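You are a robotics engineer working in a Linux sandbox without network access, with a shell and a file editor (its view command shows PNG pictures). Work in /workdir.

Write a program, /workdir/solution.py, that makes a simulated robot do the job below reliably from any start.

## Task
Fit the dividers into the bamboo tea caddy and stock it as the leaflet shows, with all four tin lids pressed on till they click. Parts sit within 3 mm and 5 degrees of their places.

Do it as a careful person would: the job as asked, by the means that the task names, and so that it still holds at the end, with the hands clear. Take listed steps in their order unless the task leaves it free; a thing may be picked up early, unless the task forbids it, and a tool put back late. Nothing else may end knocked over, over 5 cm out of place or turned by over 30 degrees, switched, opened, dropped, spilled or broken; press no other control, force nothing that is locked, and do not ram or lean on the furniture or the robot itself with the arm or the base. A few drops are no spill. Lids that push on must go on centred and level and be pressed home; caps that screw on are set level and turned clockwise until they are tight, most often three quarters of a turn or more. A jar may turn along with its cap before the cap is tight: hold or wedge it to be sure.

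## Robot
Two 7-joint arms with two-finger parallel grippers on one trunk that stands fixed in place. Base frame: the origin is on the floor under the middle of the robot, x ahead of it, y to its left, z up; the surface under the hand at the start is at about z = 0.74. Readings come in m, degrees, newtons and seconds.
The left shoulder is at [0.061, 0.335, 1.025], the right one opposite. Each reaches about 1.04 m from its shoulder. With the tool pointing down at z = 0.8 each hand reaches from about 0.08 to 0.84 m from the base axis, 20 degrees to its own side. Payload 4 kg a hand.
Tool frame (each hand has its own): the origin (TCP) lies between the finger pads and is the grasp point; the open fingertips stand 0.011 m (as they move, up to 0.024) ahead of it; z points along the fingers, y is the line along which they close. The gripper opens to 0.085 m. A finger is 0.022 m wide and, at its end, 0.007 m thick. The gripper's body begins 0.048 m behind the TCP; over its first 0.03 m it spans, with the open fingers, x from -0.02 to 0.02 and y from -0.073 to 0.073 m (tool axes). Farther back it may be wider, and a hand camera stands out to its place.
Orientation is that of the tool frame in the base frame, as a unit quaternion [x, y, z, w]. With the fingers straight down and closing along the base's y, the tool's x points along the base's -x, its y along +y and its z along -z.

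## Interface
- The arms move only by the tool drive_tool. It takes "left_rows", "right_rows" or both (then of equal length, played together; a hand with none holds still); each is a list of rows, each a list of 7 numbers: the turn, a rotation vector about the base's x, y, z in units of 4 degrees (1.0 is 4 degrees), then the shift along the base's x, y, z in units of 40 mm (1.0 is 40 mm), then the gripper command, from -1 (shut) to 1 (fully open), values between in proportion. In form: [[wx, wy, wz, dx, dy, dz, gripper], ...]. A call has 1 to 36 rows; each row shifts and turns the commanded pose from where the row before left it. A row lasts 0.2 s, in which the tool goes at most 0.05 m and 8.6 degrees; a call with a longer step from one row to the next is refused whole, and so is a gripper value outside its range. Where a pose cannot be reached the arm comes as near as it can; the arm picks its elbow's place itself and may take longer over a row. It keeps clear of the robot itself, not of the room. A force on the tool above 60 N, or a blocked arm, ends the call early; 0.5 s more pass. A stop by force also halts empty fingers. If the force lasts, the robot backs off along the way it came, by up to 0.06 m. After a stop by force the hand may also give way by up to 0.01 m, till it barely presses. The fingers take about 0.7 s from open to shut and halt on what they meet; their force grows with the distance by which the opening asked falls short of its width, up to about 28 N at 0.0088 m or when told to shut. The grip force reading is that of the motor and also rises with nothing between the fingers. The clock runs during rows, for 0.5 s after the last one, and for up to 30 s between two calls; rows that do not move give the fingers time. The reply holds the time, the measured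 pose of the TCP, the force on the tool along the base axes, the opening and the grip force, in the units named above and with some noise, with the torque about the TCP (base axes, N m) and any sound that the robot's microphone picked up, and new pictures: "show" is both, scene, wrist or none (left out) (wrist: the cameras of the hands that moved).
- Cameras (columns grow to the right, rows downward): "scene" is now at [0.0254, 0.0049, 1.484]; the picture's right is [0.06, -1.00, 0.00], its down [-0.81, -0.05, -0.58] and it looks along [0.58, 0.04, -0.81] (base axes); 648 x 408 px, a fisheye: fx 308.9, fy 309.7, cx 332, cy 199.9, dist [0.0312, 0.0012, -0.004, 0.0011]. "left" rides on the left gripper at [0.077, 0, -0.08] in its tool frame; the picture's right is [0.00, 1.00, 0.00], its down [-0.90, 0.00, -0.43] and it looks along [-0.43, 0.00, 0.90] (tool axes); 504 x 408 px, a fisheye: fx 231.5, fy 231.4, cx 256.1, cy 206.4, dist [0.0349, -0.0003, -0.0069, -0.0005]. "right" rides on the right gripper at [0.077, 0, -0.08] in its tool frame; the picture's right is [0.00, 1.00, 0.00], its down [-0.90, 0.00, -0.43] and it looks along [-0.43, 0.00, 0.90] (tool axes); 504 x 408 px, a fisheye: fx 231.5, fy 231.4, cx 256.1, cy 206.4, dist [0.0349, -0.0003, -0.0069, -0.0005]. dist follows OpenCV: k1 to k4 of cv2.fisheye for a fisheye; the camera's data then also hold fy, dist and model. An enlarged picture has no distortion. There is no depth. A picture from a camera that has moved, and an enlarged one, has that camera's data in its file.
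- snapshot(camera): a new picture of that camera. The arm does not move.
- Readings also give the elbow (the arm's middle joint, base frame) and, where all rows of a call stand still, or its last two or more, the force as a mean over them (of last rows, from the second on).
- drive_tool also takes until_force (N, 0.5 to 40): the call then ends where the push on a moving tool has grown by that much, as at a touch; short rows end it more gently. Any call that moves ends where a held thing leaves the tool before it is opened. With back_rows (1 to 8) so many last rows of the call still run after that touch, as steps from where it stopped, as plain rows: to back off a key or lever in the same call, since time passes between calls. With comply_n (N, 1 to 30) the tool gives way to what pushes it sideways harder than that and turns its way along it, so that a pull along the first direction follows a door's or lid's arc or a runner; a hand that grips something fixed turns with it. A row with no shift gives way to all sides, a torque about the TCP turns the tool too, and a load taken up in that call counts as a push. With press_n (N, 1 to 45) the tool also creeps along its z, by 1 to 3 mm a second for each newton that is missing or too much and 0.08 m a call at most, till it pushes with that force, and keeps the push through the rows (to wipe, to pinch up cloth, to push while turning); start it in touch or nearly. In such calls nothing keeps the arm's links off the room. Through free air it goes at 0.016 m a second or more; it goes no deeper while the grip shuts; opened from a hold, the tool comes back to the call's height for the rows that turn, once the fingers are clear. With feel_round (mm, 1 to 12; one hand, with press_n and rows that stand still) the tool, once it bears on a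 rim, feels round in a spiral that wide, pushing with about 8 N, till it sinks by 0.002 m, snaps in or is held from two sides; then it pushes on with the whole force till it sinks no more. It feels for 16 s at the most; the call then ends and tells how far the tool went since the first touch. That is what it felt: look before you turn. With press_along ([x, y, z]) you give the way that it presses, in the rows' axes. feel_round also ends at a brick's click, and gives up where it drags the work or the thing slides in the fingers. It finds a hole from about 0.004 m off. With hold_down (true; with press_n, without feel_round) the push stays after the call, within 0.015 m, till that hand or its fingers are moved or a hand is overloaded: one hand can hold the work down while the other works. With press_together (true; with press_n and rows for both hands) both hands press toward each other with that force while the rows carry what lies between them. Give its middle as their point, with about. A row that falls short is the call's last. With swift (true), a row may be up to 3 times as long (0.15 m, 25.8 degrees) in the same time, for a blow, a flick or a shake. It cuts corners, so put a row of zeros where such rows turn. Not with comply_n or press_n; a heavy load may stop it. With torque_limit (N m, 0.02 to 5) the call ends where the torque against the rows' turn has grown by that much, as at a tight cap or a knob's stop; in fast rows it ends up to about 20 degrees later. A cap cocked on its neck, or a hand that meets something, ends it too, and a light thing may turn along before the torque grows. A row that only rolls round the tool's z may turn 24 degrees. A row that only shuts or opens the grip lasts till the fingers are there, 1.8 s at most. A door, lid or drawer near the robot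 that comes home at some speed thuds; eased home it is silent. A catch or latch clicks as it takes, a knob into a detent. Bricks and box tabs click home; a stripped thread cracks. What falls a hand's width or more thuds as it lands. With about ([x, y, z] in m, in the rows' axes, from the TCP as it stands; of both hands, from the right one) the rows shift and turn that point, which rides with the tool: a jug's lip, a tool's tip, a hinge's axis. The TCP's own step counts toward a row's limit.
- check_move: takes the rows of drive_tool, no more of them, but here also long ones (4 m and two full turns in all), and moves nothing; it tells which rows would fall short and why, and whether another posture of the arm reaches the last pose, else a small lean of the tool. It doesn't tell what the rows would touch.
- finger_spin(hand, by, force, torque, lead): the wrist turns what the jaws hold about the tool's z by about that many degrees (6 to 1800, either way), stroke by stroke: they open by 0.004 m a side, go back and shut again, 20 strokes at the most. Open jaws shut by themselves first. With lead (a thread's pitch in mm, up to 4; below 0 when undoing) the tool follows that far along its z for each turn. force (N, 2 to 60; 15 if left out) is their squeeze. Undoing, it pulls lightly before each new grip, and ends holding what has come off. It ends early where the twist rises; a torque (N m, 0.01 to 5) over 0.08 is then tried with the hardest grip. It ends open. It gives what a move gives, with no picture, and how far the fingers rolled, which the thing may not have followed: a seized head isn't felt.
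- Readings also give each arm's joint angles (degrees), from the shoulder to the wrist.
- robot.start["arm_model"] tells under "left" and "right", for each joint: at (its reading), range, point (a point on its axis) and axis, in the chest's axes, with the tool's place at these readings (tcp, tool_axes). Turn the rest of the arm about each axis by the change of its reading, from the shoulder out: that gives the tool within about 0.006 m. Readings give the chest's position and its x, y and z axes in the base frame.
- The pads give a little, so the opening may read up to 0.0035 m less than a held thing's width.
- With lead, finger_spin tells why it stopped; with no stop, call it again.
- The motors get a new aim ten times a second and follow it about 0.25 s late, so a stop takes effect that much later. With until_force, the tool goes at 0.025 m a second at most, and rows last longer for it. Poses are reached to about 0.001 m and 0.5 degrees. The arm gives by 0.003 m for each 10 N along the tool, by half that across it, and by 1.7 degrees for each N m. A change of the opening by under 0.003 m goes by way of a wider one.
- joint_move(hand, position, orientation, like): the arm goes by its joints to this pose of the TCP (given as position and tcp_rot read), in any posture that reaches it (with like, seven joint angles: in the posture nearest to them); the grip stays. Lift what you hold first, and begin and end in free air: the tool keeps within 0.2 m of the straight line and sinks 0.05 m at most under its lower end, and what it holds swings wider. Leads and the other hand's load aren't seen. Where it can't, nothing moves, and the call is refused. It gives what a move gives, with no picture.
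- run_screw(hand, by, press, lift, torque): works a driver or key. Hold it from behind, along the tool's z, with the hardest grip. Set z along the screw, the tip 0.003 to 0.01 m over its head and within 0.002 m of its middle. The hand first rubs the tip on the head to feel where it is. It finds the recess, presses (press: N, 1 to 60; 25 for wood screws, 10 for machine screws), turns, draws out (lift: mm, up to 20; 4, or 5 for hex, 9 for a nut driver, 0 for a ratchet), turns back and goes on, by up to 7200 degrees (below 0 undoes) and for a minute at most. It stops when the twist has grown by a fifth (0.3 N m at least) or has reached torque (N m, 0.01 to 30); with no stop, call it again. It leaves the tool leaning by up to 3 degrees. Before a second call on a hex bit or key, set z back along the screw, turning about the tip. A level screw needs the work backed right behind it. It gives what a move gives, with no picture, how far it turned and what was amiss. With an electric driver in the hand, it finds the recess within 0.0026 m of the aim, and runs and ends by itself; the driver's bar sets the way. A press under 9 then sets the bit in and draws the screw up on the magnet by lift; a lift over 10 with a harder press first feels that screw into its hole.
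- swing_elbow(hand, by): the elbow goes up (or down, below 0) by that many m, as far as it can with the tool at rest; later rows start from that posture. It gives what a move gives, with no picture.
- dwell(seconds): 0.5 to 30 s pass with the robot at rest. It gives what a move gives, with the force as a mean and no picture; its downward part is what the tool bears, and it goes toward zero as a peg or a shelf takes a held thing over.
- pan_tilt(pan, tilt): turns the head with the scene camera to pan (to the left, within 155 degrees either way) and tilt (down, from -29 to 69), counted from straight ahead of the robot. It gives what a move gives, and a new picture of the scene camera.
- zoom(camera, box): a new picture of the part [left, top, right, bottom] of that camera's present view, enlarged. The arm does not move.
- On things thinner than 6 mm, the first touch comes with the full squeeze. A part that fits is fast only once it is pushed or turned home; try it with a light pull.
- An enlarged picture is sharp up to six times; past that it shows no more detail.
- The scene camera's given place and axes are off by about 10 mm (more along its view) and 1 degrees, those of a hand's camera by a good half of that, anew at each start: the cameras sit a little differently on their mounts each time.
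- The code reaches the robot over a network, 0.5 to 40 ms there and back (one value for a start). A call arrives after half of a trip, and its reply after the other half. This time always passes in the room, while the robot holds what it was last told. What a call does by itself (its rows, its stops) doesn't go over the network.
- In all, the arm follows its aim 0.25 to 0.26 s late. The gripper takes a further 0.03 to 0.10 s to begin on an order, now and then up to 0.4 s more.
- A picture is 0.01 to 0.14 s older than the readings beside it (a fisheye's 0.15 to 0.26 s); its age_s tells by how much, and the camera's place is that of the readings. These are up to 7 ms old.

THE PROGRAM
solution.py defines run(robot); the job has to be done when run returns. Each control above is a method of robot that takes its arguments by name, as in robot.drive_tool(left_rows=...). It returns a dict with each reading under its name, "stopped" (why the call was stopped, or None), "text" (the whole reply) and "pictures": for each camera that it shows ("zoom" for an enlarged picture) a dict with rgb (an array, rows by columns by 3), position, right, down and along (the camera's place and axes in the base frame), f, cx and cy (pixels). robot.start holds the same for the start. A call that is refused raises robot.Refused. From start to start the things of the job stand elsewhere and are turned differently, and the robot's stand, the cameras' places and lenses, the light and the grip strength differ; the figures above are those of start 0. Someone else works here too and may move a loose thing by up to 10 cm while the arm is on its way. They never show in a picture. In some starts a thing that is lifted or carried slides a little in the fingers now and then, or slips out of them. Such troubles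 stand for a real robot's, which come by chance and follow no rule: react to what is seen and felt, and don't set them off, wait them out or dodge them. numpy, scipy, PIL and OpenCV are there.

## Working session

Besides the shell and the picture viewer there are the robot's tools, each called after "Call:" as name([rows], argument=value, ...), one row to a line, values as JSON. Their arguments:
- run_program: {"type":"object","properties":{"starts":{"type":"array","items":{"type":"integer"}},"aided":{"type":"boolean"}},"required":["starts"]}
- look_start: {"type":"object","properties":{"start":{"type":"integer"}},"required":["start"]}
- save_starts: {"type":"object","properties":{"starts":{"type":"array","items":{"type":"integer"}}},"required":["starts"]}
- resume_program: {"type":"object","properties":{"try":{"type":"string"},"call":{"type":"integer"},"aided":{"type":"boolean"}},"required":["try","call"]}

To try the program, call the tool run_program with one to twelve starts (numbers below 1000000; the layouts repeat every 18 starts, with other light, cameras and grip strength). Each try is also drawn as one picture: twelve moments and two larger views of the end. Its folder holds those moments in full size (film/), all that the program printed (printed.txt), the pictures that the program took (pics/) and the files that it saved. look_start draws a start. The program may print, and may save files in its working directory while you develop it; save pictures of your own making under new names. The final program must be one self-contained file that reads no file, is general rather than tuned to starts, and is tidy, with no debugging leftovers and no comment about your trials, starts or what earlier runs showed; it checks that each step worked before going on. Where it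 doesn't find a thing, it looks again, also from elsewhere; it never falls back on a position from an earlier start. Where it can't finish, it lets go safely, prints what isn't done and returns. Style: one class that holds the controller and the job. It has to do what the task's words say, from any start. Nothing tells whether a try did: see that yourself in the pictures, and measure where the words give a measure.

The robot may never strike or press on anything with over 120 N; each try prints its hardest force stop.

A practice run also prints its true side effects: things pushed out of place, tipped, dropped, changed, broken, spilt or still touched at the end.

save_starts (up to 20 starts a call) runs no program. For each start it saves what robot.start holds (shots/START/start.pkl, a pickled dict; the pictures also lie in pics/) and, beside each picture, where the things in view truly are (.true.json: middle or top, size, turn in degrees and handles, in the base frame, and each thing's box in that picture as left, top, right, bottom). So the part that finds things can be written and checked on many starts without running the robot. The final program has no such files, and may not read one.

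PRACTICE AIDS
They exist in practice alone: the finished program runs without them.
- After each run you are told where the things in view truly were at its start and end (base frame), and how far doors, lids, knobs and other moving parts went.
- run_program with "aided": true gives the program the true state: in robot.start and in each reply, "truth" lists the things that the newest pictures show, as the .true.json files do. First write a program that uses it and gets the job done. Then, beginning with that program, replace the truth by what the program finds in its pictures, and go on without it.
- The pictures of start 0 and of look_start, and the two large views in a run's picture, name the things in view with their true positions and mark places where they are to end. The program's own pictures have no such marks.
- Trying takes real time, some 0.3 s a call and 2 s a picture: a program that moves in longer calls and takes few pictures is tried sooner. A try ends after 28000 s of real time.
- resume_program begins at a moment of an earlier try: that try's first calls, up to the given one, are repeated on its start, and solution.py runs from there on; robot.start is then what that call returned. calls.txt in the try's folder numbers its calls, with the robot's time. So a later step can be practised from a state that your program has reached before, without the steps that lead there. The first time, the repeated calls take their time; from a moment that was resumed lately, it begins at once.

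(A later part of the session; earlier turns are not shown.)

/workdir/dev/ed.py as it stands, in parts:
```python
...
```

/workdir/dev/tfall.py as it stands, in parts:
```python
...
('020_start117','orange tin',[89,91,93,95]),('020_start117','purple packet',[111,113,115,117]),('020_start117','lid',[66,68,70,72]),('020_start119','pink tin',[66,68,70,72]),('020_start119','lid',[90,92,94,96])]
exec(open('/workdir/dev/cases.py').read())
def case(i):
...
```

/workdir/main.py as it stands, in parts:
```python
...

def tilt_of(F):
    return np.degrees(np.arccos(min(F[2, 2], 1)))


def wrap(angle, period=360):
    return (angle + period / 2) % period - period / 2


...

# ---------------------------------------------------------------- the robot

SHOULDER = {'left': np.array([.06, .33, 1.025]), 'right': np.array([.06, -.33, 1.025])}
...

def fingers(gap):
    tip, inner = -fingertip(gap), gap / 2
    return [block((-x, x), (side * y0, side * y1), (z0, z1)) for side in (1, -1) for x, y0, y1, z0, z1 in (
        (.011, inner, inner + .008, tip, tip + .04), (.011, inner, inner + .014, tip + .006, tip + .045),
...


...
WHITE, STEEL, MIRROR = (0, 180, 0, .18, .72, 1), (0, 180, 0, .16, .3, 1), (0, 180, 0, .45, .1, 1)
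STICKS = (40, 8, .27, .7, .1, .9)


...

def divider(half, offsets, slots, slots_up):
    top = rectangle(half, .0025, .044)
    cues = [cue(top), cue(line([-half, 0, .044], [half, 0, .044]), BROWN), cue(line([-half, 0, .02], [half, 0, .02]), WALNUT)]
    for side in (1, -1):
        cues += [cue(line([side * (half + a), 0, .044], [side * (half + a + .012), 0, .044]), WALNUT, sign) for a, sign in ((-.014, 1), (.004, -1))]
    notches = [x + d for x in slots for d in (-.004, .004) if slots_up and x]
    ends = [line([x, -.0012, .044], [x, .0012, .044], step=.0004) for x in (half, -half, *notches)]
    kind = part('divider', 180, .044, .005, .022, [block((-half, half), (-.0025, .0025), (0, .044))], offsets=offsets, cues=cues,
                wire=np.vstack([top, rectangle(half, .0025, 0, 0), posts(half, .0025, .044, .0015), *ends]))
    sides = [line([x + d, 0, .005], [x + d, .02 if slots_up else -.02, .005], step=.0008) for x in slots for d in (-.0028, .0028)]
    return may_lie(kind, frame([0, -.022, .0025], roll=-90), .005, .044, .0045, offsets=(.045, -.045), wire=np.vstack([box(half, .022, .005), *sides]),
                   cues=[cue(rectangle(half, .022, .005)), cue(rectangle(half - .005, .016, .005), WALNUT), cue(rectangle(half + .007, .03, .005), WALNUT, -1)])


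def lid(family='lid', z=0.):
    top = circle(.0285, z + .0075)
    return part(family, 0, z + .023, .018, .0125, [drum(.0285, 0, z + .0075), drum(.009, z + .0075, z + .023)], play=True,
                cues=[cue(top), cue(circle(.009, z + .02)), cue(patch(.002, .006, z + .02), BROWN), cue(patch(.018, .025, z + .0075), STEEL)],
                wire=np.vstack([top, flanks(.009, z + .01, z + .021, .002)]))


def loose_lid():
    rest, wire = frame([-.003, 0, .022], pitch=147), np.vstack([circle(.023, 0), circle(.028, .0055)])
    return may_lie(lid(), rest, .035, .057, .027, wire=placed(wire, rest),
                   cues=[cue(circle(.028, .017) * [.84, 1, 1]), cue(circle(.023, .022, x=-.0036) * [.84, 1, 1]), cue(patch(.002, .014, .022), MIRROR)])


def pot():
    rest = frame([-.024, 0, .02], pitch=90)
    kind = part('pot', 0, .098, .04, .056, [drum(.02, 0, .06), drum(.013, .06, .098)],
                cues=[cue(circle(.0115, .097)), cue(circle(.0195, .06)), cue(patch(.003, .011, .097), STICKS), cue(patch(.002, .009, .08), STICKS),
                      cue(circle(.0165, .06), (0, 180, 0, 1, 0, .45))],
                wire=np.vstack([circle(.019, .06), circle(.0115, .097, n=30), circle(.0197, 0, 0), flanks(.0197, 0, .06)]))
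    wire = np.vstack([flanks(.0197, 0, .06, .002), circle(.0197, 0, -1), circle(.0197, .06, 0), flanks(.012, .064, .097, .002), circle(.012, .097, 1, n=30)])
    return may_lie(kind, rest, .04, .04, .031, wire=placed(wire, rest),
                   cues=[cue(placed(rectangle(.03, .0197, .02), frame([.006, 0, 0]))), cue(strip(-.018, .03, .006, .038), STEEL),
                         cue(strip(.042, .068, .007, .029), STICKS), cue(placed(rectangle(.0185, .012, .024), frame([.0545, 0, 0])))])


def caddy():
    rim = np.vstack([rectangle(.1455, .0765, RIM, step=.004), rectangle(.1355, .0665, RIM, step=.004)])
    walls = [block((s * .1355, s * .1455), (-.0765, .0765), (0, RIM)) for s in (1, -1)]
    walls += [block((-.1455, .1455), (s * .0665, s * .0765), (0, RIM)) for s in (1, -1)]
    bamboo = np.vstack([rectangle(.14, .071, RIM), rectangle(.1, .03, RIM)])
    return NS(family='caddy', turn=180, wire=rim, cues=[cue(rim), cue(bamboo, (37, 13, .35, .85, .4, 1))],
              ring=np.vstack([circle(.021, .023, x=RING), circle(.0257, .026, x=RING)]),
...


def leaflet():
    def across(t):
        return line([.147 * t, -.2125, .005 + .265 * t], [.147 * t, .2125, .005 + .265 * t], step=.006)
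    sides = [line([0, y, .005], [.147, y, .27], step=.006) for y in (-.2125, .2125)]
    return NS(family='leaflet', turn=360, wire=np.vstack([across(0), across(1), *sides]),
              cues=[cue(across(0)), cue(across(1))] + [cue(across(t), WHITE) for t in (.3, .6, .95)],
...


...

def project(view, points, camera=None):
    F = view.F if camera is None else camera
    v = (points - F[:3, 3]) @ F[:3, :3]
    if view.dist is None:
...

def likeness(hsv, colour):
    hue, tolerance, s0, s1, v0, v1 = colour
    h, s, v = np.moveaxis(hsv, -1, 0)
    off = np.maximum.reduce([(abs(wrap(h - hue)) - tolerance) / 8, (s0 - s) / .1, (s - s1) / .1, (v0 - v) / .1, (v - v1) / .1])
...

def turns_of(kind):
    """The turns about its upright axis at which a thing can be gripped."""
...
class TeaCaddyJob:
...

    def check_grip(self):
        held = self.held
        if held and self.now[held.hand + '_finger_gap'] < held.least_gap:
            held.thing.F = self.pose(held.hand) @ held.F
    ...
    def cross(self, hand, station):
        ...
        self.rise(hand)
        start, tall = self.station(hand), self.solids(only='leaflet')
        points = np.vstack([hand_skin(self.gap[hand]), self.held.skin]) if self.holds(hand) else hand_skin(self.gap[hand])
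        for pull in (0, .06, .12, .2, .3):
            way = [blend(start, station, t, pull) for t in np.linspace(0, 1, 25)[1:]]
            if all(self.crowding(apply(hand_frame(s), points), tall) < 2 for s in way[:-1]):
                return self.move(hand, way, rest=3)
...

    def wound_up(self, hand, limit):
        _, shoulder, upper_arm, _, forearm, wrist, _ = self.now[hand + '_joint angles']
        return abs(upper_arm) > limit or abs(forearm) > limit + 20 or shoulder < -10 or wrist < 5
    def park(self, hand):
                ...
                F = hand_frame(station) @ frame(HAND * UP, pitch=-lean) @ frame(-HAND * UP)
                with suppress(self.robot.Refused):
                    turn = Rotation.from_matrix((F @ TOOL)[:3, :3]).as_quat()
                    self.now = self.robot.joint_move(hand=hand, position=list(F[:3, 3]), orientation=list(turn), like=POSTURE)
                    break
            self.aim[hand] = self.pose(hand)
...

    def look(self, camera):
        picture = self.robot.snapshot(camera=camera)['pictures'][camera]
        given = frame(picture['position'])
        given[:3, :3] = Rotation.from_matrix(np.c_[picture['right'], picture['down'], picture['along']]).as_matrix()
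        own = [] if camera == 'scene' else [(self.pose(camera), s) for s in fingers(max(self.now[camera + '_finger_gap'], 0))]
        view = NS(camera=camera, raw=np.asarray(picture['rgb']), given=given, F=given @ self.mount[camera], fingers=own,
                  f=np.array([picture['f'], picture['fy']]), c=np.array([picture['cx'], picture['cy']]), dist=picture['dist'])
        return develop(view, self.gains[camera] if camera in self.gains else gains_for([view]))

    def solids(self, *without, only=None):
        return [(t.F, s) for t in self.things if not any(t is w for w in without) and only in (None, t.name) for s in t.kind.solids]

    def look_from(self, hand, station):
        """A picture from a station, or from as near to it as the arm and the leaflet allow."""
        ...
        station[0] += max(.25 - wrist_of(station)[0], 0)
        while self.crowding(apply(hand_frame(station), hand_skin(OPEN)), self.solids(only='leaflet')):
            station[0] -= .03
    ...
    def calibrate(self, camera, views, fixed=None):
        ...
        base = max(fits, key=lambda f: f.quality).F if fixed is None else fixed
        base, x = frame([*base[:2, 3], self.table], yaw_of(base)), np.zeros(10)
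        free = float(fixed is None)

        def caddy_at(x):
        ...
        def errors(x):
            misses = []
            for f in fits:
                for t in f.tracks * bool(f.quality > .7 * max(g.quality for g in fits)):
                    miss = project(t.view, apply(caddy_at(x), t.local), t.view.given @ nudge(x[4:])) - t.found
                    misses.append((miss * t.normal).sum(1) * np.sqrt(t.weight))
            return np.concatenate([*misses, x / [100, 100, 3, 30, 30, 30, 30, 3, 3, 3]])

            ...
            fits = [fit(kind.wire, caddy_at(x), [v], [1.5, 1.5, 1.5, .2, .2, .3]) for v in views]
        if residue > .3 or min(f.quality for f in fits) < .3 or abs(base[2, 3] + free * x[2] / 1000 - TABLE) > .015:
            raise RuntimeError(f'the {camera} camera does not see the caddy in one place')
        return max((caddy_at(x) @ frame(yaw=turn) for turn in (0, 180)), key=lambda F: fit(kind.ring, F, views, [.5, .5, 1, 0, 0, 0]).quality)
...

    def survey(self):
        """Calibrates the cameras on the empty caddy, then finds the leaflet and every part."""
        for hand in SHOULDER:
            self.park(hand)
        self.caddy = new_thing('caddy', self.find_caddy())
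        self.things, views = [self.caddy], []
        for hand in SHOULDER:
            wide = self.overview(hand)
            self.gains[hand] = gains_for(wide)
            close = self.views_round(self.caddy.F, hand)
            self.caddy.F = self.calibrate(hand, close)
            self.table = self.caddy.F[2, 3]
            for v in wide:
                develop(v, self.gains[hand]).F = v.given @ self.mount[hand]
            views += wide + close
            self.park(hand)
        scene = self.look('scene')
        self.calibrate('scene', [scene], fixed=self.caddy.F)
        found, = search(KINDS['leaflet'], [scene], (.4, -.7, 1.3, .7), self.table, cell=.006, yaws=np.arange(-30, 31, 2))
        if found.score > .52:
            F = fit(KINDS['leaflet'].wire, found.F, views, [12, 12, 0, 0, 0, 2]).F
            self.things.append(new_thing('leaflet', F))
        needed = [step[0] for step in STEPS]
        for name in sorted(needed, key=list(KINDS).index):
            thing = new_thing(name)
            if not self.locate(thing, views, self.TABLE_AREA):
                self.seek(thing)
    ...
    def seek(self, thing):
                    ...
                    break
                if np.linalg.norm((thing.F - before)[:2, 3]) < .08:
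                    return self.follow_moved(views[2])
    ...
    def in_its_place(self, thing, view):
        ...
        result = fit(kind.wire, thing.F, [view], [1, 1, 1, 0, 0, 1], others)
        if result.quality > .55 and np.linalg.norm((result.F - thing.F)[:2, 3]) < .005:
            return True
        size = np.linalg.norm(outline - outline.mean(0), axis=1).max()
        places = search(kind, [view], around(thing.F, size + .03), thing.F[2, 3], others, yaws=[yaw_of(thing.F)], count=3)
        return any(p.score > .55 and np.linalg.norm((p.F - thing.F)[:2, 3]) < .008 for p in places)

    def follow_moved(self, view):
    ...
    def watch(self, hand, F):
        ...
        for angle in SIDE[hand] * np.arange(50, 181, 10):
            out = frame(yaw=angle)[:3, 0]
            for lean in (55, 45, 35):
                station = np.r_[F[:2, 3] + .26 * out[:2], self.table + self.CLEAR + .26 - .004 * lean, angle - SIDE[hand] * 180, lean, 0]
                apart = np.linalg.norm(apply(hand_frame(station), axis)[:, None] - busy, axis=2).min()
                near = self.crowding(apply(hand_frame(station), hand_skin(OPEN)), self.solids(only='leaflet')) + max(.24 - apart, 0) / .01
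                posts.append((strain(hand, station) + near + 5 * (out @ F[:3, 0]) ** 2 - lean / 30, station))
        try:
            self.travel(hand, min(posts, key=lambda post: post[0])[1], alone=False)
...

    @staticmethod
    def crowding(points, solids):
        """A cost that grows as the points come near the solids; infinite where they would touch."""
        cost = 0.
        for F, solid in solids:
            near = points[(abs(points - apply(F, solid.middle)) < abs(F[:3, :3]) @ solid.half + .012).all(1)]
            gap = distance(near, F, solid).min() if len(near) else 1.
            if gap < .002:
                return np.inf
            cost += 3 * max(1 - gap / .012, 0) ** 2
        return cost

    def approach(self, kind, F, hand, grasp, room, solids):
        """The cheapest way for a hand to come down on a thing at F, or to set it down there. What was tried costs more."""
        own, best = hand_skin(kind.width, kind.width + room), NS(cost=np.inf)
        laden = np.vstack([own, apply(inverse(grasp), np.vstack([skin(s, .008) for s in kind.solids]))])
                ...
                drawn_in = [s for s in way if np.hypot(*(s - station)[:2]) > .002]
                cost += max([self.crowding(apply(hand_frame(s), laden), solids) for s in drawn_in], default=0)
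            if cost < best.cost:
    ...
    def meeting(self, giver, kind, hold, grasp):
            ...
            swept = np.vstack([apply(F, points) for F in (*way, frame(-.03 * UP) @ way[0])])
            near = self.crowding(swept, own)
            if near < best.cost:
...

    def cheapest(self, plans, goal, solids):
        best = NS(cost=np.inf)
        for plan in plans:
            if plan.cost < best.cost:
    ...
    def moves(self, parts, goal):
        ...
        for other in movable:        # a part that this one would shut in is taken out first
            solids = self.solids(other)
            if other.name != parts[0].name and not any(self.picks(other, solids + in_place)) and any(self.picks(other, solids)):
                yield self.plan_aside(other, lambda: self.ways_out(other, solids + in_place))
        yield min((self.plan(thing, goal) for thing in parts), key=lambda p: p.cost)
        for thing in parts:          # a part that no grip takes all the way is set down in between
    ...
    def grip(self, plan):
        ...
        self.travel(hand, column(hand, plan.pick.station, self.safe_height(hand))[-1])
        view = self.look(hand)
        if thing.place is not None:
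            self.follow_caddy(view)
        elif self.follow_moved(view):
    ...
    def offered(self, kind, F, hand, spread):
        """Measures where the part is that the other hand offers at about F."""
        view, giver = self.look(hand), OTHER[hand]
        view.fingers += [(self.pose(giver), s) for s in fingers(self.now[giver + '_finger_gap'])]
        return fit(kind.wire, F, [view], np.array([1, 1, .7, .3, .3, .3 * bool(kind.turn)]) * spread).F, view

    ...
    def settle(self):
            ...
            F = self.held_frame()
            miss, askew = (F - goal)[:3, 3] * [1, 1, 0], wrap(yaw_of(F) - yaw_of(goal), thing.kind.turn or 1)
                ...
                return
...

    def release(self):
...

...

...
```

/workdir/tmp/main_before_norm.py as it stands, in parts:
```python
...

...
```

```bash
cd /workdir; cp main.py tmp/main_024.py; awk 'length>120 {print NR": "$0}' main.py; python - <<'E'
import ast,re
s=open('/workdir/main.py').read(); t=ast.parse(s)
names=[n.name for n in ast.walk(t) if isinstance(n,ast.FunctionDef)]+[x.id for n in t.body if isinstance(n,ast.Assign) for tg in n.targets for x in ast.walk(tg) if isinstance(x,ast.Name)]
print([n for n in names if len(re.findall(r'\b'+n+r'\b',s))<2])
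print([n.name for n in ast.walk(t) if isinstance(n,ast.FunctionDef) and not ast.get_docstring(n) and n.end_lineno-n.lineno>3])
E
```

```text
79:     """With a face (1 up, -1 down, 0 hidden) it is where that level face meets upright walls; without, it always shows."""
100:     return np.vstack([line([a * hx, b * hy, 0], [a * hx, b * hy, top], a * EX, b * EY, step) for a in (1, -1) for b in (1, -1)])
208:     slope = np.arcsin(arm[2] / length) - np.arccos((FOREARM ** 2 + length ** 2 - UPPER_ARM ** 2) / (2 * FOREARM * length))
234:     rows = np.maximum(np.linalg.norm(moves[:, :3], axis=1) / step, (np.hypot(moves[:, 3], moves[:, 4]) + abs(moves[:, 5])) / 8)
264:               squeeze=squeeze, offsets=offsets, play=play, marks=list(marks), fallen=[], leeway=np.array([3, 3, 8, 8, 8, 4 * bool(turn)]))
275:     lying = part(kind.family, 360, height, width, depth, [block(*zip(points.min(0), points.max(0)))], squeeze=kind.squeeze, **traits)
289:                    cues=[cue(rectangle(.031, .0285, .0285)), cue(strip(-.025, .025, .014, .054), body), cue(rectangle(.045, .04, .0285), body, -1)],
290:                    marks=[cue(end, powder), cue(placed(end, HALF_TURN), powder, -1), cue(lettering, body, -1), cue(placed(lettering, HALF_TURN), body)])
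296:     kind = part('packet', 90, height, .056, .028, [block((-.028, .028), (-.028, .028), (0, height))], squeeze=.007, play=True,
306:     cues = [cue(top), cue(line([-half, 0, .044], [half, 0, .044]), BROWN), cue(line([-half, 0, .02], [half, 0, .02]), WALNUT)]
308:         cues += [cue(line([side * (half + a), 0, .044], [side * (half + a + .012), 0, .044]), WALNUT, sign) for a, sign in ((-.014, 1), (.004, -1))]
311:     kind = part('divider', 180, .044, .005, .022, [block((-half, half), (-.0025, .0025), (0, .044))], offsets=offsets, cues=cues,
313:     sides = [line([x + d, 0, .005], [x + d, .02 if slots_up else -.02, .005], step=.0008) for x in slots for d in (-.0028, .0028)]
314:     return may_lie(kind, frame([0, -.022, .0025], roll=-90), .005, .044, .0045, offsets=(.045, -.045), wire=np.vstack([box(half, .022, .005), *sides]),
315:                    cues=[cue(rectangle(half, .022, .005)), cue(rectangle(half - .005, .016, .005), WALNUT), cue(rectangle(half + .007, .03, .005), WALNUT, -1)])
320:     return part(family, 0, z + .023, .018, .0125, [drum(.0285, 0, z + .0075), drum(.009, z + .0075, z + .023)], play=True,
321:                 cues=[cue(top), cue(circle(.009, z + .02)), cue(patch(.002, .006, z + .02), BROWN), cue(patch(.018, .025, z + .0075), STEEL)],
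328:                    cues=[cue(circle(.028, .017) * [.84, 1, 1]), cue(circle(.023, .022, x=-.0036) * [.84, 1, 1]), cue(patch(.002, .014, .022), MIRROR)])
334:                 cues=[cue(circle(.0115, .097)), cue(circle(.0195, .06)), cue(patch(.003, .011, .097), STICKS), cue(patch(.002, .009, .08), STICKS),
336:                 wire=np.vstack([circle(.019, .06), circle(.0115, .097, n=30), circle(.0197, 0, 0), flanks(.0197, 0, .06)]))
337:     wire = np.vstack([flanks(.0197, 0, .06, .002), circle(.0197, 0, -1), circle(.0197, .06, 0), flanks(.012, .064, .097, .002), circle(.012, .097, 1, n=30)])
339:                    cues=[cue(placed(rectangle(.03, .0197, .02), frame([.006, 0, 0]))), cue(strip(-.018, .03, .006, .038), STEEL),
340:                          cue(strip(.042, .068, .007, .029), STICKS), cue(placed(rectangle(.0185, .012, .024), frame([.0545, 0, 0])))])
366:     'black tin': tin((0, 180, 0, .4, 0, .3), POWDER), 'blue tin': tin((218, 16, .22, 1, .2, 1), (0, 180, 0, .2, .65, 1)),
367:     'orange tin': tin((21, 8, .5, 1, .4, 1), POWDER), 'pink tin': tin((-8, 18, .17, .6, .5, 1), (45, 40, 0, .33, .65, 1)),
405:     return cv2.remap(image, grid, None, cv2.INTER_LINEAR, borderMode=cv2.BORDER_REPLICATE).reshape(*pixels.shape[:-1], -1)
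437:     shifts = [((project(view, apply(F @ nudge(step), local)) - pixels) * normal).sum(1) * 100 for step in np.diag(spread) / 100]
438:     return NS(view=view, local=local, pixels=pixels, tangent=tangent, normal=normal, shifts=np.stack(shifts, 1), share=len(local) / facing)
490:             step = np.linalg.solve(shifts.T @ (shifts * weight[:, None]) + np.eye(6), shifts.T @ (weight * found) - total)
514:     off = np.maximum.reduce([(abs(wrap(h - hue)) - tolerance) / 8, (s0 - s) / .1, (s - s1) / .1, (v0 - v) / .1, (v - v1) / .1])
519:     """How well the colours in the views suit the cues of a thing at F, from 0 to 1. What none of them shows counts one half."""
554:     """Yields each cue with a level map of what speaks for it in all the views. What none of them shows counts one half."""
562:                 sums[i] += seen.weight * (c.sign * (likeness(seen.hsv, c.colour)[..., None] - .5) if c.colour else seen.edge)
726:         points = np.vstack([hand_skin(self.gap[hand]), self.held.skin]) if self.holds(hand) else hand_skin(self.gap[hand])
745:         if hand not in self.aim or self.wound_up(hand, 25) or np.linalg.norm(self.pose(hand)[:3, 3] - station[:3]) > .02:
750:                     self.now = self.robot.joint_move(hand=hand, position=list(F[:3, 3]), orientation=list(turn), like=POSTURE)
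762:         own = [] if camera == 'scene' else [(self.pose(camera), s) for s in fingers(max(self.now[camera + '_finger_gap'], 0))]
764:                   f=np.array([picture['f'], picture['fy']]), c=np.array([picture['cx'], picture['cy']]), dist=picture['dist'])
768:         return [(t.F, s) for t in self.things if not any(t is w for w in without) and only in (None, t.name) for s in t.kind.solids]
826:         return max((caddy_at(x) @ frame(yaw=turn) for turn in (0, 180)), key=lambda F: fit(kind.ring, F, views, [.5, .5, 1, 0, 0, 0]).quality)
855:         found, = search(KINDS['leaflet'], [scene], (.4, -.7, 1.3, .7), self.table, cell=.006, yaws=np.arange(-30, 31, 2))
870:         for place in search(kind, views, area, self.table + .002, others, .003 if kind.family == 'divider' else .002, count=5):
894:         """Finds a thing that is not in its place: round that place first, then over the whole table from other sides."""
919:         places = search(kind, [view], around(thing.F, size + .03), thing.F[2, 3], others, yaws=[yaw_of(thing.F)], count=3)
929:                     moved |= np.linalg.norm((thing.F - before)[:2, 3]) > .005 or abs(wrap(yaw_of(thing.F) - yaw_of(before), thing.kind.turn or 1)) > 5
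936:         return [t for t in self.things[1:] if t.name != 'leaflet' and t.place is None and not (self.held and t is self.held.thing)]
954:             found, = search(caddy.kind, views, around(before, .3), self.table, others, .003, yaw_of(before) + np.arange(-60, 61, 1.5))
969:                 station = np.r_[F[:2, 3] + .26 * out[:2], self.table + self.CLEAR + .26 - .004 * lean, angle - SIDE[hand] * 180, lean, 0]
971:                 near = self.crowding(apply(hand_frame(station), hand_skin(OPEN)), self.solids(only='leaflet')) + max(.24 - apart, 0) / .01
1014:         """The cheapest way for a hand to come down on a thing at F, or to set it down there. What was tried costs more."""
1017:         solids = [(G, s) for G, s in solids if np.linalg.norm((apply(G, s.middle) - F[:3, 3])[:2]) < .3 + np.hypot(*s.half[:2])]
1025:                 cost += strain(hand, way[-1]) / 4 + (self.crowding(points, solids) if points[:, 2].min() > self.table - .004 else np.inf)
1042:                 up, across = (v / np.linalg.norm(v) for v in (UP + way[0][:3, 2] + 1e-6, SIDE[giver] * (UP - way[0][:3, 2])))
1063:                         yield NS(thing=thing, hand=hand, grasp=grasp, room=room, pick=pick, first=None, aside=None, cost=pick.cost + penalty + cost)
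1132:             if other.name != parts[0].name and not any(self.picks(other, solids + in_place)) and any(self.picks(other, solids)):
1139:             near = [t for t in movable if t is not thing and min(np.linalg.norm((t.F - F)[:2, 3]) for F in (thing.F, goal)) < .22]
1155:         return min(frames, key=lambda F: abs(station_of(plan.hand, F @ plan.grasp)[3] - plan.pick.station[3])), result.quality
1214:             ends = [agreement(lying.marks, F @ frame(yaw=-meeting.turn) @ inverse(lying.rest) @ G, [view], []) for G in (np.eye(4), HALF_TURN)]
1333:         """Measures how far a part's middle is off its goal, a degree counting as 0.6 mm; infinite if it is not down in it."""
1340:         if result.quality < .2 or abs((found - place)[2, 3]) > .004 or off > (.0035 if kind.family == 'divider' else .007):
1364:         """Clears up after a move that failed: a part still held is set down, and one that slipped out is found again."""
1451:                 self.stock([t for t in self.loose() if t.name == name], next(t for t in self.things if t.name == base), place)
['tilt_of', '__init__']
['frame', 'line', 'fingers', 'tin', 'packet', 'divider', 'lid', 'pot', 'caddy', 'leaflet', 'project', 'likeness', '__init__', 'check_grip', 'look', 'find_caddy', 'cheapest', 'release', 'run', 'errors', 'attempt']
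```

```bash
cd /workdir/dev; cat > /workdir/tmp/tidy1.py <<'E'
import sys; sys.path.insert(0,'/workdir/dev')
from ed import *
edit('''def tilt_of(F):
    return np.degrees(np.arccos(min(F[2, 2], 1)))


''','',
'''def wrap(angle, period=360):''','''def apart(F, G):
    """The level distance between two frames."""
    return np.hypot(*(F - G)[:2, 3])


def wrap(angle, period=360):''',
'''    """With a face (1 up, -1 down, 0 hidden) it is where that level face meets upright walls; without, it always shows."""''',
'''    """With a face (1 up, -1 down, 0 hidden) it is where that face meets upright walls; without, it always shows."""''',
'''    return np.vstack([line([a * hx, b * hy, 0], [a * hx, b * hy, top], a * EX, b * EY, step) for a in (1, -1) for b in (1, -1)])''',
'''    return np.vstack([line([a * hx, b * hy, 0], [a * hx, b * hy, top], a * EX, b * EY, step)
                      for a in (1, -1) for b in (1, -1)])''',
'''def fingers(gap):
''','''def fingers(gap):
    """The solids of both fingers at an opening."""
''',
'''    slope = np.arcsin(arm[2] / length) - np.arccos((FOREARM ** 2 + length ** 2 - UPPER_ARM ** 2) / (2 * FOREARM * length))
    forearm = frame(yaw=bearing(hand, wrist), pitch=-np.degrees(slope))
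''','''    bend = np.arccos((FOREARM ** 2 + length ** 2 - UPPER_ARM ** 2) / (2 * FOREARM * length))
    forearm = frame(yaw=bearing(hand, wrist), pitch=np.degrees(bend - np.arcsin(arm[2] / length)))
''',
'''    rows = np.maximum(np.linalg.norm(moves[:, :3], axis=1) / step, (np.hypot(moves[:, 3], moves[:, 4]) + abs(moves[:, 5])) / 8)
''','''    turns = np.hypot(moves[:, 3], moves[:, 4]) + abs(moves[:, 5])
    rows = np.maximum(np.linalg.norm(moves[:, :3], axis=1) / step, turns / 8)
''',
'''              squeeze=squeeze, offsets=offsets, play=play, marks=list(marks), fallen=[], leeway=np.array([3, 3, 8, 8, 8, 4 * bool(turn)]))
''','''              squeeze=squeeze, offsets=offsets, play=play, marks=marks, fallen=[],
              leeway=np.array([3, 3, 8, 8, 8, 4 * bool(turn)]))
''',
'''    lying = part(kind.family, 360, height, width, depth, [block(*zip(points.min(0), points.max(0)))], squeeze=kind.squeeze, **traits)
''','''    bounds = block(*zip(points.min(0), points.max(0)))
    lying = part(kind.family, 360, height, width, depth, [bounds], squeeze=kind.squeeze, **traits)
''',
'''STICKS = (40, 8, .27, .7, .1, .9)
''','''STICKS, BAMBOO, SHADE = (40, 8, .27, .7, .1, .9), (37, 13, .35, .85, .4, 1), (0, 180, 0, 1, 0, .45)
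''',
'''                   cues=[cue(rectangle(.031, .0285, .0285)), cue(strip(-.025, .025, .014, .054), body), cue(rectangle(.045, .04, .0285), body, -1)],
                   marks=[cue(end, powder), cue(placed(end, HALF_TURN), powder, -1), cue(lettering, body, -1), cue(placed(lettering, HALF_TURN), body)])
''','''                   cues=[cue(rectangle(.031, .0285, .0285)), cue(strip(-.025, .025, .014, .054), body),
                         cue(rectangle(.045, .04, .0285), body, -1)],
                   marks=[cue(end, powder), cue(placed(end, HALF_TURN), powder, -1),
                          cue(lettering, body, -1), cue(placed(lettering, HALF_TURN), body)])
''',
'''[block((-.028, .028), (-.028, .028), (0, height))], squeeze=.007, play=True,
                cues=[cue(top), cue(patch(.008, .024, height), colour)],
''','''[block((-.028, .028), (-.028, .028), (0, height))],
                squeeze=.007, play=True, cues=[cue(top), cue(patch(.008, .024, height), colour)],
''')
method('divider','''def divider(half, offsets, slots, slots_up):
    def along(x0, x1, z=.044):
        return line([x0, 0, z], [x1, 0, z])

    top = rectangle(half, .0025, .044)
    cues = [cue(top), cue(along(-half, half), BROWN), cue(along(-half, half, .02), WALNUT)]
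    cues += [cue(along(side * x, side * (x + .012)), WALNUT, sign)
             for side in (1, -1) for x, sign in ((half - .014, 1), (half + .004, -1))]
    notches = [x + d for x in slots for d in (-.004, .004) if slots_up and x]
    ends = [line([x, -.0012, .044], [x, .0012, .044], step=.0004) for x in (half, -half, *notches)]
    kind = part('divider', 180, .044, .005, .022, [block((-half, half), (-.0025, .0025), (0, .044))],
                offsets=offsets, cues=cues,
                wire=np.vstack([top, rectangle(half, .0025, 0, 0), posts(half, .0025, .044, .0015), *ends]))
    slot_sides = [line([x + d, 0, .005], [x + d, .02 if slots_up else -.02, .005], step=.0008)
                  for x in slots for d in (-.0028, .0028)]
    return may_lie(kind, frame([0, -.022, .0025], roll=-90), .005, .044, .0045, offsets=(.045, -.045),
                   wire=np.vstack([box(half, .022, .005), *slot_sides]),
                   cues=[cue(rectangle(half, .022, .005)), cue(rectangle(half - .005, .016, .005), WALNUT),
                         cue(rectangle(half + .007, .03, .005), WALNUT, -1)])
''')
method('lid','''def lid(family='lid', z=0.):
    """A lid with its knob, at a height: on its own, or as the top of a shut tin."""
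    top = circle(.0285, z + .0075)
    return part(family, 0, z + .023, .018, .0125, [drum(.0285, 0, z + .0075), drum(.009, z + .0075, z + .023)],
                play=True, wire=np.vstack([top, flanks(.009, z + .01, z + .021, .002)]),
                cues=[cue(top), cue(circle(.009, z + .02)), cue(patch(.002, .006, z + .02), BROWN),
                      cue(patch(.018, .025, z + .0075), STEEL)])
''')
method('loose_lid','''def loose_lid():
    """A lid, which may also lie upside down, aslant on its knob."""
    rest, wire = frame([-.003, 0, .022], pitch=147), np.vstack([circle(.023, 0), circle(.028, .0055)])
    return may_lie(lid(), rest, .035, .057, .027, wire=placed(wire, rest),
                   cues=[cue(circle(.028, .017) * [.84, 1, 1]), cue(circle(.023, .022, x=-.0036) * [.84, 1, 1]),
                         cue(patch(.002, .014, .022), MIRROR)])
''')
method('pot','''def pot():
    rest = frame([-.024, 0, .02], pitch=90)
    kind = part('pot', 0, .098, .04, .056, [drum(.02, 0, .06), drum(.013, .06, .098)],
                cues=[cue(circle(.0115, .097)), cue(circle(.0195, .06)), cue(patch(.003, .011, .097), STICKS),
                      cue(patch(.002, .009, .08), STICKS), cue(circle(.0165, .06), SHADE)],
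                wire=np.vstack([circle(.019, .06), circle(.0115, .097, n=30), circle(.0197, 0, 0),
                                flanks(.0197, 0, .06)]))
    wire = np.vstack([flanks(.0197, 0, .06, .002), circle(.0197, 0, -1), circle(.0197, .06, 0),
                      flanks(.012, .064, .097, .002), circle(.012, .097, 1, n=30)])
    return may_lie(kind, rest, .04, .04, .031, wire=placed(wire, rest),
                   cues=[cue(placed(rectangle(.03, .0197, .02), frame([.006, 0, 0]))),
                         cue(strip(-.018, .03, .006, .038), STEEL), cue(strip(.042, .068, .007, .029), STICKS),
                         cue(placed(rectangle(.0185, .012, .024), frame([.0545, 0, 0])))])
''')
edit("cue(bamboo, (37, 13, .35, .85, .4, 1))","cue(wood, BAMBOO)","    bamboo = np.vstack(","    wood = np.vstack(",
'''def leaflet():
    def across(t):
        return line([.147 * t, -.2125, .005 + .265 * t], [.147 * t, .2125, .005 + .265 * t], step=.006)
''','''def leaflet():
    def across(t):
        return line([.147 * t, -.2125, .005 + .265 * t], [.147 * t, .2125, .005 + .265 * t], step=.006)

''',
'''    'black tin': tin((0, 180, 0, .4, 0, .3), POWDER), 'blue tin': tin((218, 16, .22, 1, .2, 1), (0, 180, 0, .2, .65, 1)),
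    'orange tin': tin((21, 8, .5, 1, .4, 1), POWDER), 'pink tin': tin((-8, 18, .17, .6, .5, 1), (45, 40, 0, .33, .65, 1)),
''','''    'black tin': tin((0, 180, 0, .4, 0, .3), POWDER), 'blue tin': tin((218, 16, .22, 1, .2, 1), SUGAR),
    'orange tin': tin((21, 8, .5, 1, .4, 1), POWDER), 'pink tin': tin((-8, 18, .17, .6, .5, 1), CREAM),
''',
'''(0, 180, 0, 1, 0, .45)
''','''(0, 180, 0, 1, 0, .45)
SUGAR, CREAM = (0, 180, 0, .2, .65, 1), (45, 40, 0, .33, .65, 1)
''',
'''def project(view, points, camera=None):
''','''def project(view, points, camera=None):
    """The pixels at which points show in a view, or would with its camera in another frame."""
''',
'''    return cv2.remap(image, grid, None, cv2.INTER_LINEAR, borderMode=cv2.BORDER_REPLICATE).reshape(*pixels.shape[:-1], -1)
''','''    values = cv2.remap(image, grid, None, cv2.INTER_LINEAR, borderMode=cv2.BORDER_REPLICATE)
    return values.reshape(*pixels.shape[:-1], -1)
''',
'''    shifts = [((project(view, apply(F @ nudge(step), local)) - pixels) * normal).sum(1) * 100 for step in np.diag(spread) / 100]
    return NS(view=view, local=local, pixels=pixels, tangent=tangent, normal=normal, shifts=np.stack(shifts, 1), share=len(local) / facing)
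''','''    shifts = [((project(view, apply(F @ nudge(step / 100), local)) - pixels) * normal).sum(1) * 100
              for step in np.diag(spread)]
    return NS(view=view, local=local, pixels=pixels, tangent=tangent, normal=normal, shifts=np.stack(shifts, 1),
              share=len(local) / facing)
''',
'''            step = np.linalg.solve(shifts.T @ (shifts * weight[:, None]) + np.eye(6), shifts.T @ (weight * found) - total)
''','''            weighted = shifts.T * weight
            step = np.linalg.solve(weighted @ shifts + np.eye(6), weighted @ found - total)
''',
'''def likeness(hsv, colour):
''','''def likeness(hsv, colour):
    """How near each pixel comes to a colour, from 0 to 1."""
''',
'''    off = np.maximum.reduce([(abs(wrap(h - hue)) - tolerance) / 8, (s0 - s) / .1, (s - s1) / .1, (v0 - v) / .1, (v - v1) / .1])
''','''    off = np.maximum((abs(wrap(h - hue)) - tolerance) / 8, np.maximum.reduce([s0 - s, s - s1, v0 - v, v - v1]) / .1)
''',
'''    """How well the colours in the views suit the cues of a thing at F, from 0 to 1. What none of them shows counts one half."""''',
'''    """How well the colours in the views suit the cues of a thing at F, from 0 to 1; one half if none is seen."""''',
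'''    """Yields each cue with a level map of what speaks for it in all the views. What none of them shows counts one half."""''',
'''    """Yields each cue with a level map of what speaks for it in all the views. What is hidden counts one half."""''',
'''                sums[i] += seen.weight * (c.sign * (likeness(seen.hsv, c.colour)[..., None] - .5) if c.colour else seen.edge)
''','''                match = c.sign * (likeness(seen.hsv, c.colour)[..., None] - .5) if c.colour else seen.edge
                sums[i] += seen.weight * match
''',
'''    def check_grip(self):
''','''    def check_grip(self):
        """Notes a held part as lost once the fingers have closed farther than it allows."""
''',
'''        start, tall = self.station(hand), self.solids(only='leaflet')
        points = np.vstack([hand_skin(self.gap[hand]), self.held.skin]) if self.holds(hand) else hand_skin(self.gap[hand])
''','''        start, points = self.station(hand), hand_skin(self.gap[hand])
        if self.holds(hand):
            points = np.vstack([points, self.held.skin])
''',
'''            if all(self.crowding(apply(hand_frame(s), points), tall) < 2 for s in way[:-1]):''',
'''            if all(self.near_leaflet(s, points) < 2 for s in way[:-1]):''',
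'''    def wound_up(self, hand, limit):
''','''    def near_leaflet(self, station, points):
        return crowding(apply(hand_frame(station), points), self.solids(only='leaflet'))

    def wound_up(self, hand, limit):
''',
'''        if hand not in self.aim or self.wound_up(hand, 25) or np.linalg.norm(self.pose(hand)[:3, 3] - station[:3]) > .02:
''','''        arrived = hand in self.aim and np.linalg.norm(self.pose(hand)[:3, 3] - station[:3]) < .02
        if not arrived or self.wound_up(hand, 25):
''',
'''                with suppress(self.robot.Refused):
                    turn = Rotation.from_matrix((F @ TOOL)[:3, :3]).as_quat()
                    self.now = self.robot.joint_move(hand=hand, position=list(F[:3, 3]), orientation=list(turn), like=POSTURE)
''','''                place, turn = list(F[:3, 3]), list(Rotation.from_matrix((F @ TOOL)[:3, :3]).as_quat())
                with suppress(self.robot.Refused):
                    self.now = self.robot.joint_move(hand=hand, position=place, orientation=turn, like=POSTURE)
''',
'''        while self.crowding(apply(hand_frame(station), hand_skin(OPEN)), self.solids(only='leaflet')):''',
'''        while self.near_leaflet(station, hand_skin(OPEN)):''')
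method('look','''    def look(self, camera):
        """A new view: the picture, the camera's lens and calibrated frame, and the fingers that hide part of it."""
        picture = self.robot.snapshot(camera=camera)['pictures'][camera]
        given = frame(picture['position'])
        given[:3, :3] = Rotation.from_matrix(np.c_[picture['right'], picture['down'], picture['along']]).as_matrix()
        view = NS(camera=camera, raw=np.asarray(picture['rgb']), given=given, F=given @ self.mount[camera],
                  f=np.array([picture['f'], picture['fy']]), c=np.array([picture['cx'], picture['cy']]),
                  dist=picture['dist'], fingers=self.fingers_of(camera) if camera in SHOULDER else [])
        return develop(view, self.gains[camera] if camera in self.gains else gains_for([view]))

    def fingers_of(self, hand):
        return [(self.pose(hand), s) for s in fingers(max(self.now[hand + '_finger_gap'], 0))]
''')
method('solids','''    def solids(self, *without, only=None):
        things = [t for t in self.things if only in (None, t.name) and not any(t is w for w in without)]
        return [(t.F, s) for t in things for s in t.kind.solids]
''')
edit('''        base, x = frame([*base[:2, 3], self.table], yaw_of(base)), np.zeros(10)
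        free = float(fixed is None)
''','''        base, free = frame([*base[:2, 3], self.table], yaw_of(base)), float(fixed is None)
        x = np.zeros(10)        # the caddy's shift and turn, then the camera's step on its mount
''',
'''            misses = []
            for f in fits:
                for t in f.tracks * bool(f.quality > .7 * max(g.quality for g in fits)):
                    miss = project(t.view, apply(caddy_at(x), t.local), t.view.given @ nudge(x[4:])) - t.found
                    misses.append((miss * t.normal).sum(1) * np.sqrt(t.weight))
''','''            misses, good = [], .7 * max(f.quality for f in fits)
            for t in (t for f in fits if f.quality > good for t in f.tracks):
                miss = project(t.view, apply(caddy_at(x), t.local), t.view.given @ nudge(x[4:])) - t.found
                misses.append((miss * t.normal).sum(1) * np.sqrt(t.weight))
''',
'''        if residue > .3 or min(f.quality for f in fits) < .3 or abs(base[2, 3] + free * x[2] / 1000 - TABLE) > .015:
''','''        F = caddy_at(x)
        if residue > .3 or min(f.quality for f in fits) < .3 or abs(F[2, 3] - TABLE) > .015:
''',
'''        return max((caddy_at(x) @ frame(yaw=turn) for turn in (0, 180)), key=lambda F: fit(kind.ring, F, views, [.5, .5, 1, 0, 0, 0]).quality)
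''','''        return max((F, F @ HALF_TURN), key=lambda G: fit(kind.ring, G, views, [.5, .5, 1, 0, 0, 0]).quality)
''')
method('find_caddy','''    def scan(self, name, area, least, **options):
        """Looks for a large thing with the scene camera, turning the head until it shows."""
        for pan, tilt in ((0, 48), (25, 55), (-25, 55), (0, 38)):
            self.robot.pan_tilt(pan=pan, tilt=tilt)
            self.robot.dwell(seconds=.5)
            found, = search(KINDS[name], [self.look('scene')], area, self.table, **options)
            if found.score > least:
                return new_thing(name, found.F)
        raise RuntimeError(f'the {name} is not to be seen')

    def find_leaflet(self):
        return self.scan('leaflet', (.4, -.7, 1.3, .7), .5, cell=.006, yaws=np.arange(-30, 31, 2))
''')
method('survey','''    def survey(self):
        """Calibrates the cameras on the empty caddy, then finds every part."""
        for hand in SHOULDER:
            self.park(hand)
        self.caddy = self.scan('caddy', self.TABLE_AREA, .62, cell=.004)
        self.things, views = [self.caddy, self.find_leaflet()], []
        for hand in SHOULDER:
            wide = self.overview(hand)
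            self.gains[hand] = gains_for(wide)
            close = self.views_round(self.caddy.F, hand)
            self.caddy.F = self.calibrate(hand, close)
            self.table = self.caddy.F[2, 3]
            for v in wide:
                develop(v, self.gains[hand]).F = v.given @ self.mount[hand]
            views += wide + close
            self.park(hand)
        self.calibrate('scene', [self.look('scene')], fixed=self.caddy.F)
        self.things[1] = board = self.find_leaflet()
        board.F = fit(board.kind.wire, board.F, views, [12, 12, 0, 0, 0, 2]).F
        for name in sorted((step[0] for step in STEPS), key=list(KINDS).index):
            thing = new_thing(name)
            if not self.locate(thing, views, self.TABLE_AREA):
                self.seek(thing)
            self.things.append(thing)
        return True
''')
edit('''        for place in search(kind, views, area, self.table + .002, others, .003 if kind.family == 'divider' else .002, count=5):
            if place.score > (.72 if kind.family == 'divider' else .58):
''','''        cell, least = (.003, .72) if kind.family == 'divider' else (.002, .58)
        for place in search(kind, views, area, self.table + .002, others, cell, count=5):
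            if place.score > least:
''',
'''        """Finds a thing that is not in its place: round that place first, then over the whole table from other sides."""''',
'''        """Finds a thing that is not in its place: round that place first, then all over the table from other sides."""''',
"np.linalg.norm((thing.F - before)[:2, 3]) < .08","apart(thing.F, before) < .08",
"np.linalg.norm((result.F - thing.F)[:2, 3]) < .005","apart(result.F, thing.F) < .005",
'''        size = np.linalg.norm(outline - outline.mean(0), axis=1).max()
        places = search(kind, [view], around(thing.F, size + .03), thing.F[2, 3], others, yaws=[yaw_of(thing.F)], count=3)
        return any(p.score > .55 and np.linalg.norm((p.F - thing.F)[:2, 3]) < .008 for p in places)
''','''        area = around(thing.F, np.linalg.norm(outline - outline.mean(0), axis=1).max() + .03)
        places = search(kind, [view], area, thing.F[2, 3], others, yaws=[yaw_of(thing.F)], count=3)
        return any(p.score > .55 and apart(p.F, thing.F) < .008 for p in places)
''',
'''                    moved |= np.linalg.norm((thing.F - before)[:2, 3]) > .005 or abs(wrap(yaw_of(thing.F) - yaw_of(before), thing.kind.turn or 1)) > 5
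''','''                    moved |= apart(thing.F, before) > .005 or abs(askew(thing.kind, thing.F, before)) > 5
''',
'''def turns_of(kind):''','''def askew(kind, F, goal):
    """How far a thing at F is turned from the nearest pose in which it looks as it does at the goal."""
    return wrap(yaw_of(F) - yaw_of(goal), kind.turn) if kind.turn else 0.


def turns_of(kind):''',
'''        return [t for t in self.things[1:] if t.name != 'leaflet' and t.place is None and not (self.held and t is self.held.thing)]
''','''        """The parts that are neither in the caddy nor in a hand."""
        return [t for t in self.things[2:] if t.place is None and not (self.held and t is self.held.thing)]
''',
'''            found, = search(caddy.kind, views, around(before, .3), self.table, others, .003, yaw_of(before) + np.arange(-60, 61, 1.5))
''','''            yaws = yaw_of(before) + np.arange(-60, 61, 1.5)
            found, = search(caddy.kind, views, around(before, .3), self.table, others, .003, yaws)
''',
'''            out = frame(yaw=angle)[:3, 0]
            for lean in (55, 45, 35):
                station = np.r_[F[:2, 3] + .26 * out[:2], self.table + self.CLEAR + .26 - .004 * lean, angle - SIDE[hand] * 180, lean, 0]
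                apart = np.linalg.norm(apply(hand_frame(station), axis)[:, None] - busy, axis=2).min()
                near = self.crowding(apply(hand_frame(station), hand_skin(OPEN)), self.solids(only='leaflet')) + max(.24 - apart, 0) / .01
''','''            out = frame(yaw=angle)[:3, 0]
            for lean in (55, 45, 35):
                height = self.table + self.CLEAR + .26 - .004 * lean
                station = np.r_[F[:2, 3] + .26 * out[:2], height, angle - SIDE[hand] * 180, lean, 0]
                between = np.linalg.norm(apply(hand_frame(station), axis)[:, None] - busy, axis=2).min()
                near = self.near_leaflet(station, hand_skin(OPEN)) + max(.24 - between, 0) / .01
''',
'''    @staticmethod
    def crowding(points, solids):
        """A cost that grows as the points come near the solids; infinite where they would touch."""
        cost = 0.
        for F, solid in solids:
            near = points[(abs(points - apply(F, solid.middle)) < abs(F[:3, :3]) @ solid.half + .012).all(1)]
            gap = distance(near, F, solid).min() if len(near) else 1.
            if gap < .002:
                return np.inf
            cost += 3 * max(1 - gap / .012, 0) ** 2
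        return cost

''','',
'''# ---------------------------------------------------------------- the robot
''','''def crowding(points, solids):
    """A cost that grows as the points come near the solids; infinite where they would touch."""
    cost = 0.
    for F, solid in solids:
        near = points[(abs(points - apply(F, solid.middle)) < abs(F[:3, :3]) @ solid.half + .012).all(1)]
        gap = distance(near, F, solid).min() if len(near) else 1.
        if gap < .002:
            return np.inf
        cost += 3 * max(1 - gap / .012, 0) ** 2
    return cost


# ---------------------------------------------------------------- the robot
''',
'''        """The cheapest way for a hand to come down on a thing at F, or to set it down there. What was tried costs more."""''',
'''        """The cheapest way for a hand to come down on a thing at F or to set it down there. Ways tried cost more."""''',
'''        solids = [(G, s) for G, s in solids if np.linalg.norm((apply(G, s.middle) - F[:3, 3])[:2]) < .3 + np.hypot(*s.half[:2])]
''','''        solids = [(G, s) for G, s in solids if apart(G @ frame(s.middle), F) < .3 + np.hypot(*s.half[:2])]
''',
'''                cost += strain(hand, way[-1]) / 4 + (self.crowding(points, solids) if points[:, 2].min() > self.table - .004 else np.inf)
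''','''                cost += strain(hand, way[-1]) / 4
                cost += crowding(points, solids) if points[:, 2].min() > self.table - .004 else np.inf
''',
"max([self.crowding(","max([crowding(","near = self.crowding(swept, own)","near = crowding(swept, own)",
'''                up, across = (v / np.linalg.norm(v) for v in (UP + way[0][:3, 2] + 1e-6, SIDE[giver] * (UP - way[0][:3, 2])))
''','''                axis = way[0][:3, 2]
                up, across = (v / np.linalg.norm(v) for v in (UP + axis + 1e-6, SIDE[giver] * (UP - axis)))
''',
'''                        yield NS(thing=thing, hand=hand, grasp=grasp, room=room, pick=pick, first=None, aside=None, cost=pick.cost + penalty + cost)
''','''                        yield NS(thing=thing, hand=hand, grasp=grasp, room=room, pick=pick, first=None, aside=None,
                                 cost=pick.cost + penalty + cost)
''',
'''    def cheapest(self, plans, goal, solids):
''','''    def cheapest(self, plans, goal, solids):
        """The plan that costs least once the way to set the thing down at the goal is added."""
''',
'''            solids = self.solids(other)
            if other.name != parts[0].name and not any(self.picks(other, solids + in_place)) and any(self.picks(other, solids)):
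''','''            solids = self.solids(other)
            shut_in = other.name != parts[0].name and not any(self.picks(other, solids + in_place))
            if shut_in and any(self.picks(other, solids)):
''',
'''min(np.linalg.norm((t.F - F)[:2, 3]) for F in (thing.F, goal)) < .22]''','''min(apart(t.F, thing.F), apart(t.F, goal)) < .22]''',
'''        return min(frames, key=lambda F: abs(station_of(plan.hand, F @ plan.grasp)[3] - plan.pick.station[3])), result.quality
''','''        best = min(frames, key=lambda F: abs(station_of(plan.hand, F @ plan.grasp)[3] - plan.pick.station[3]))
        return best, result.quality
''',
'''            ends = [agreement(lying.marks, F @ frame(yaw=-meeting.turn) @ inverse(lying.rest) @ G, [view], []) for G in (np.eye(4), HALF_TURN)]
            if ends[1] > ends[0] + .3:
''','''            G = F @ frame(yaw=-meeting.turn) @ inverse(lying.rest)
            if agreement(lying.marks, G @ HALF_TURN, [view], []) > agreement(lying.marks, G, [view], []) + .3:
''',
'''        view, giver = self.look(hand), OTHER[hand]
        view.fingers += [(self.pose(giver), s) for s in fingers(self.now[giver + '_finger_gap'])]
''','''        view = self.look(hand)
        view.fingers += self.fingers_of(OTHER[hand])
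''',
'''            miss, askew = (F - goal)[:3, 3] * [1, 1, 0], wrap(yaw_of(F) - yaw_of(goal), thing.kind.turn or 1)
            if np.linalg.norm(miss) < .0007 + .0001 * attempt and abs(askew) < 1.5:
''','''            miss, turn = (F - goal)[:3, 3] * [1, 1, 0], askew(thing.kind, F, goal)
            if np.linalg.norm(miss) < .0007 + .0001 * attempt and abs(turn) < 1.5:
''',"yaw_of(F) - askew))","yaw_of(F) - turn))",
'''    def release(self):
''','''    def release(self):
        """Lets go of the held part where it stands and takes the hand up."""
''',
'''        """Measures how far a part's middle is off its goal, a degree counting as 0.6 mm; infinite if it is not down in it."""''',
'''        """Measures how far a part is off its goal, a degree counting as 0.6 mm; infinite if it is not down in it."""''',
'''        error = inverse(thing.goal) @ place
        off = max(np.hypot(*error[:2, 3]), abs(wrap(yaw_of(error), kind.turn or 1)) * .0006)
        if result.quality < .2 or abs((found - place)[2, 3]) > .004 or off > (.0035 if kind.family == 'divider' else .007):
''','''        off = max(apart(place, thing.goal), abs(askew(kind, place, thing.goal)) * .0006)
        seated = abs((found - place)[2, 3]) < .004 and off < (.0035 if kind.family == 'divider' else .007)
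        if result.quality < .2 or not seated:
''',
'''        for places in (lambda: [held.origin] * (held.origin is not None), lambda: self.bare_spots(held.thing.kind)):
            for F in places():
                put = self.approach(held.thing.kind, F, held.hand, inverse(held.F), .012, self.solids(held.thing))
                if put.cost < np.inf:
                    self.put(None, F @ frame(yaw=put.turn))
                    return self.release()
''','''
        def places():
            if held.origin is not None:
                yield held.origin
            yield from self.bare_spots(held.thing.kind)

        for F in places():
            put = self.approach(held.thing.kind, F, held.hand, inverse(held.F), .012, self.solids(held.thing))
            if put.cost < np.inf:
                self.put(None, F @ frame(yaw=put.turn))
                return self.release()
''',
'''        """Clears up after a move that failed: a part still held is set down, and one that slipped out is found again."""''',
'''        """Clears up after a failed move: a part still held is set down, and one that slipped out is found again."""''',
'''                self.stock([t for t in self.loose() if t.name == name], next(t for t in self.things if t.name == base), place)
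''','''                parts = [t for t in self.loose() if t.name == name]
                self.stock(parts, next(t for t in self.things if t.name == base), place)
''',
'''    def run(self):
''','''    def run(self):
        """Does the leaflet's steps in their order and checks the result."""
''')
E
python /workdir/tmp/tidy1.py && cd .. && awk 'length>120 {print NR": "$0}' main.py; grep -n "self.crowding\|tilt_of" main.py dev/*.py | cut -c1-120; python - <<'E'
import sys,numpy as np; sys.path.insert(0,'/workdir/tmp')
import main as A, main_024 as B
def same(a,b,p,seen):
    if id(a) in seen: return
    if hasattr(a,'__dict__'):
        seen.add(id(a))
        for k in vars(b): same(getattr(a,k),getattr(b,k),p+'.'+k,seen)
    elif isinstance(a,(list,tuple)):
        assert len(a)==len(b),p
        for i,(x,y) in enumerate(zip(a,b)): same(x,y,p+f'[{i}]',seen)
    elif isinstance(a,str) or a is None: assert a==b,p
    elif np.shape(a)!=np.shape(b) or not np.allclose(a,b): print('DIFF',p)
for n in B.KINDS: same(A.KINDS[n],B.KINDS[n],n,set())
r=np.random.default_rng(0)
for _ in range(2000):
    st=r.uniform([.2,-.6,.8,-150,-20,-20],[.9,.6,1.1,150,50,20]); assert np.isclose(A.strain('left',st),B.strain('left',st))
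print('ok')
E
```

```text
dev/t1.py:6:    r=_f(w,F,v,s,*a); print(round(r.quality,2),r.count,F[:3,3].round(3),r.F[:3,3].round(3),round(tilt_of(r.F
dev/t7.py:10:for q,rp,rd,z,F,W in R[:8]: print(round(q,2),rp,rd,z,fs(F),round(tilt_of(F)),'low',((apply(F,circle(.0285,.
dev/tfall.py:13:    t=max([t for t in j.things if t.name==name],key=lambda t:tilt_of(t.F)-np.linalg.norm(t.F[:2,3]-mid))
dev/tinspect.py:38:                rel=t[0]-c[0]; dt=tilt_of(thing.F)-t[2]; R.append([n==P[0][0],*rel,dt]); bad|=np.hypo
dev/tinspect.py:39:                out.append(f'#{n} rel {rel} tilt {tilt_of(thing.F):.1f}/{t[2]} cad {c[0][:2]}')
dev/wrap.py:77:        log('    held',fs(d),s.true(s.held.thing),'caddy',s.true(s.caddy),'SLID' if np.linalg.norm(d[:3,3
ok
```

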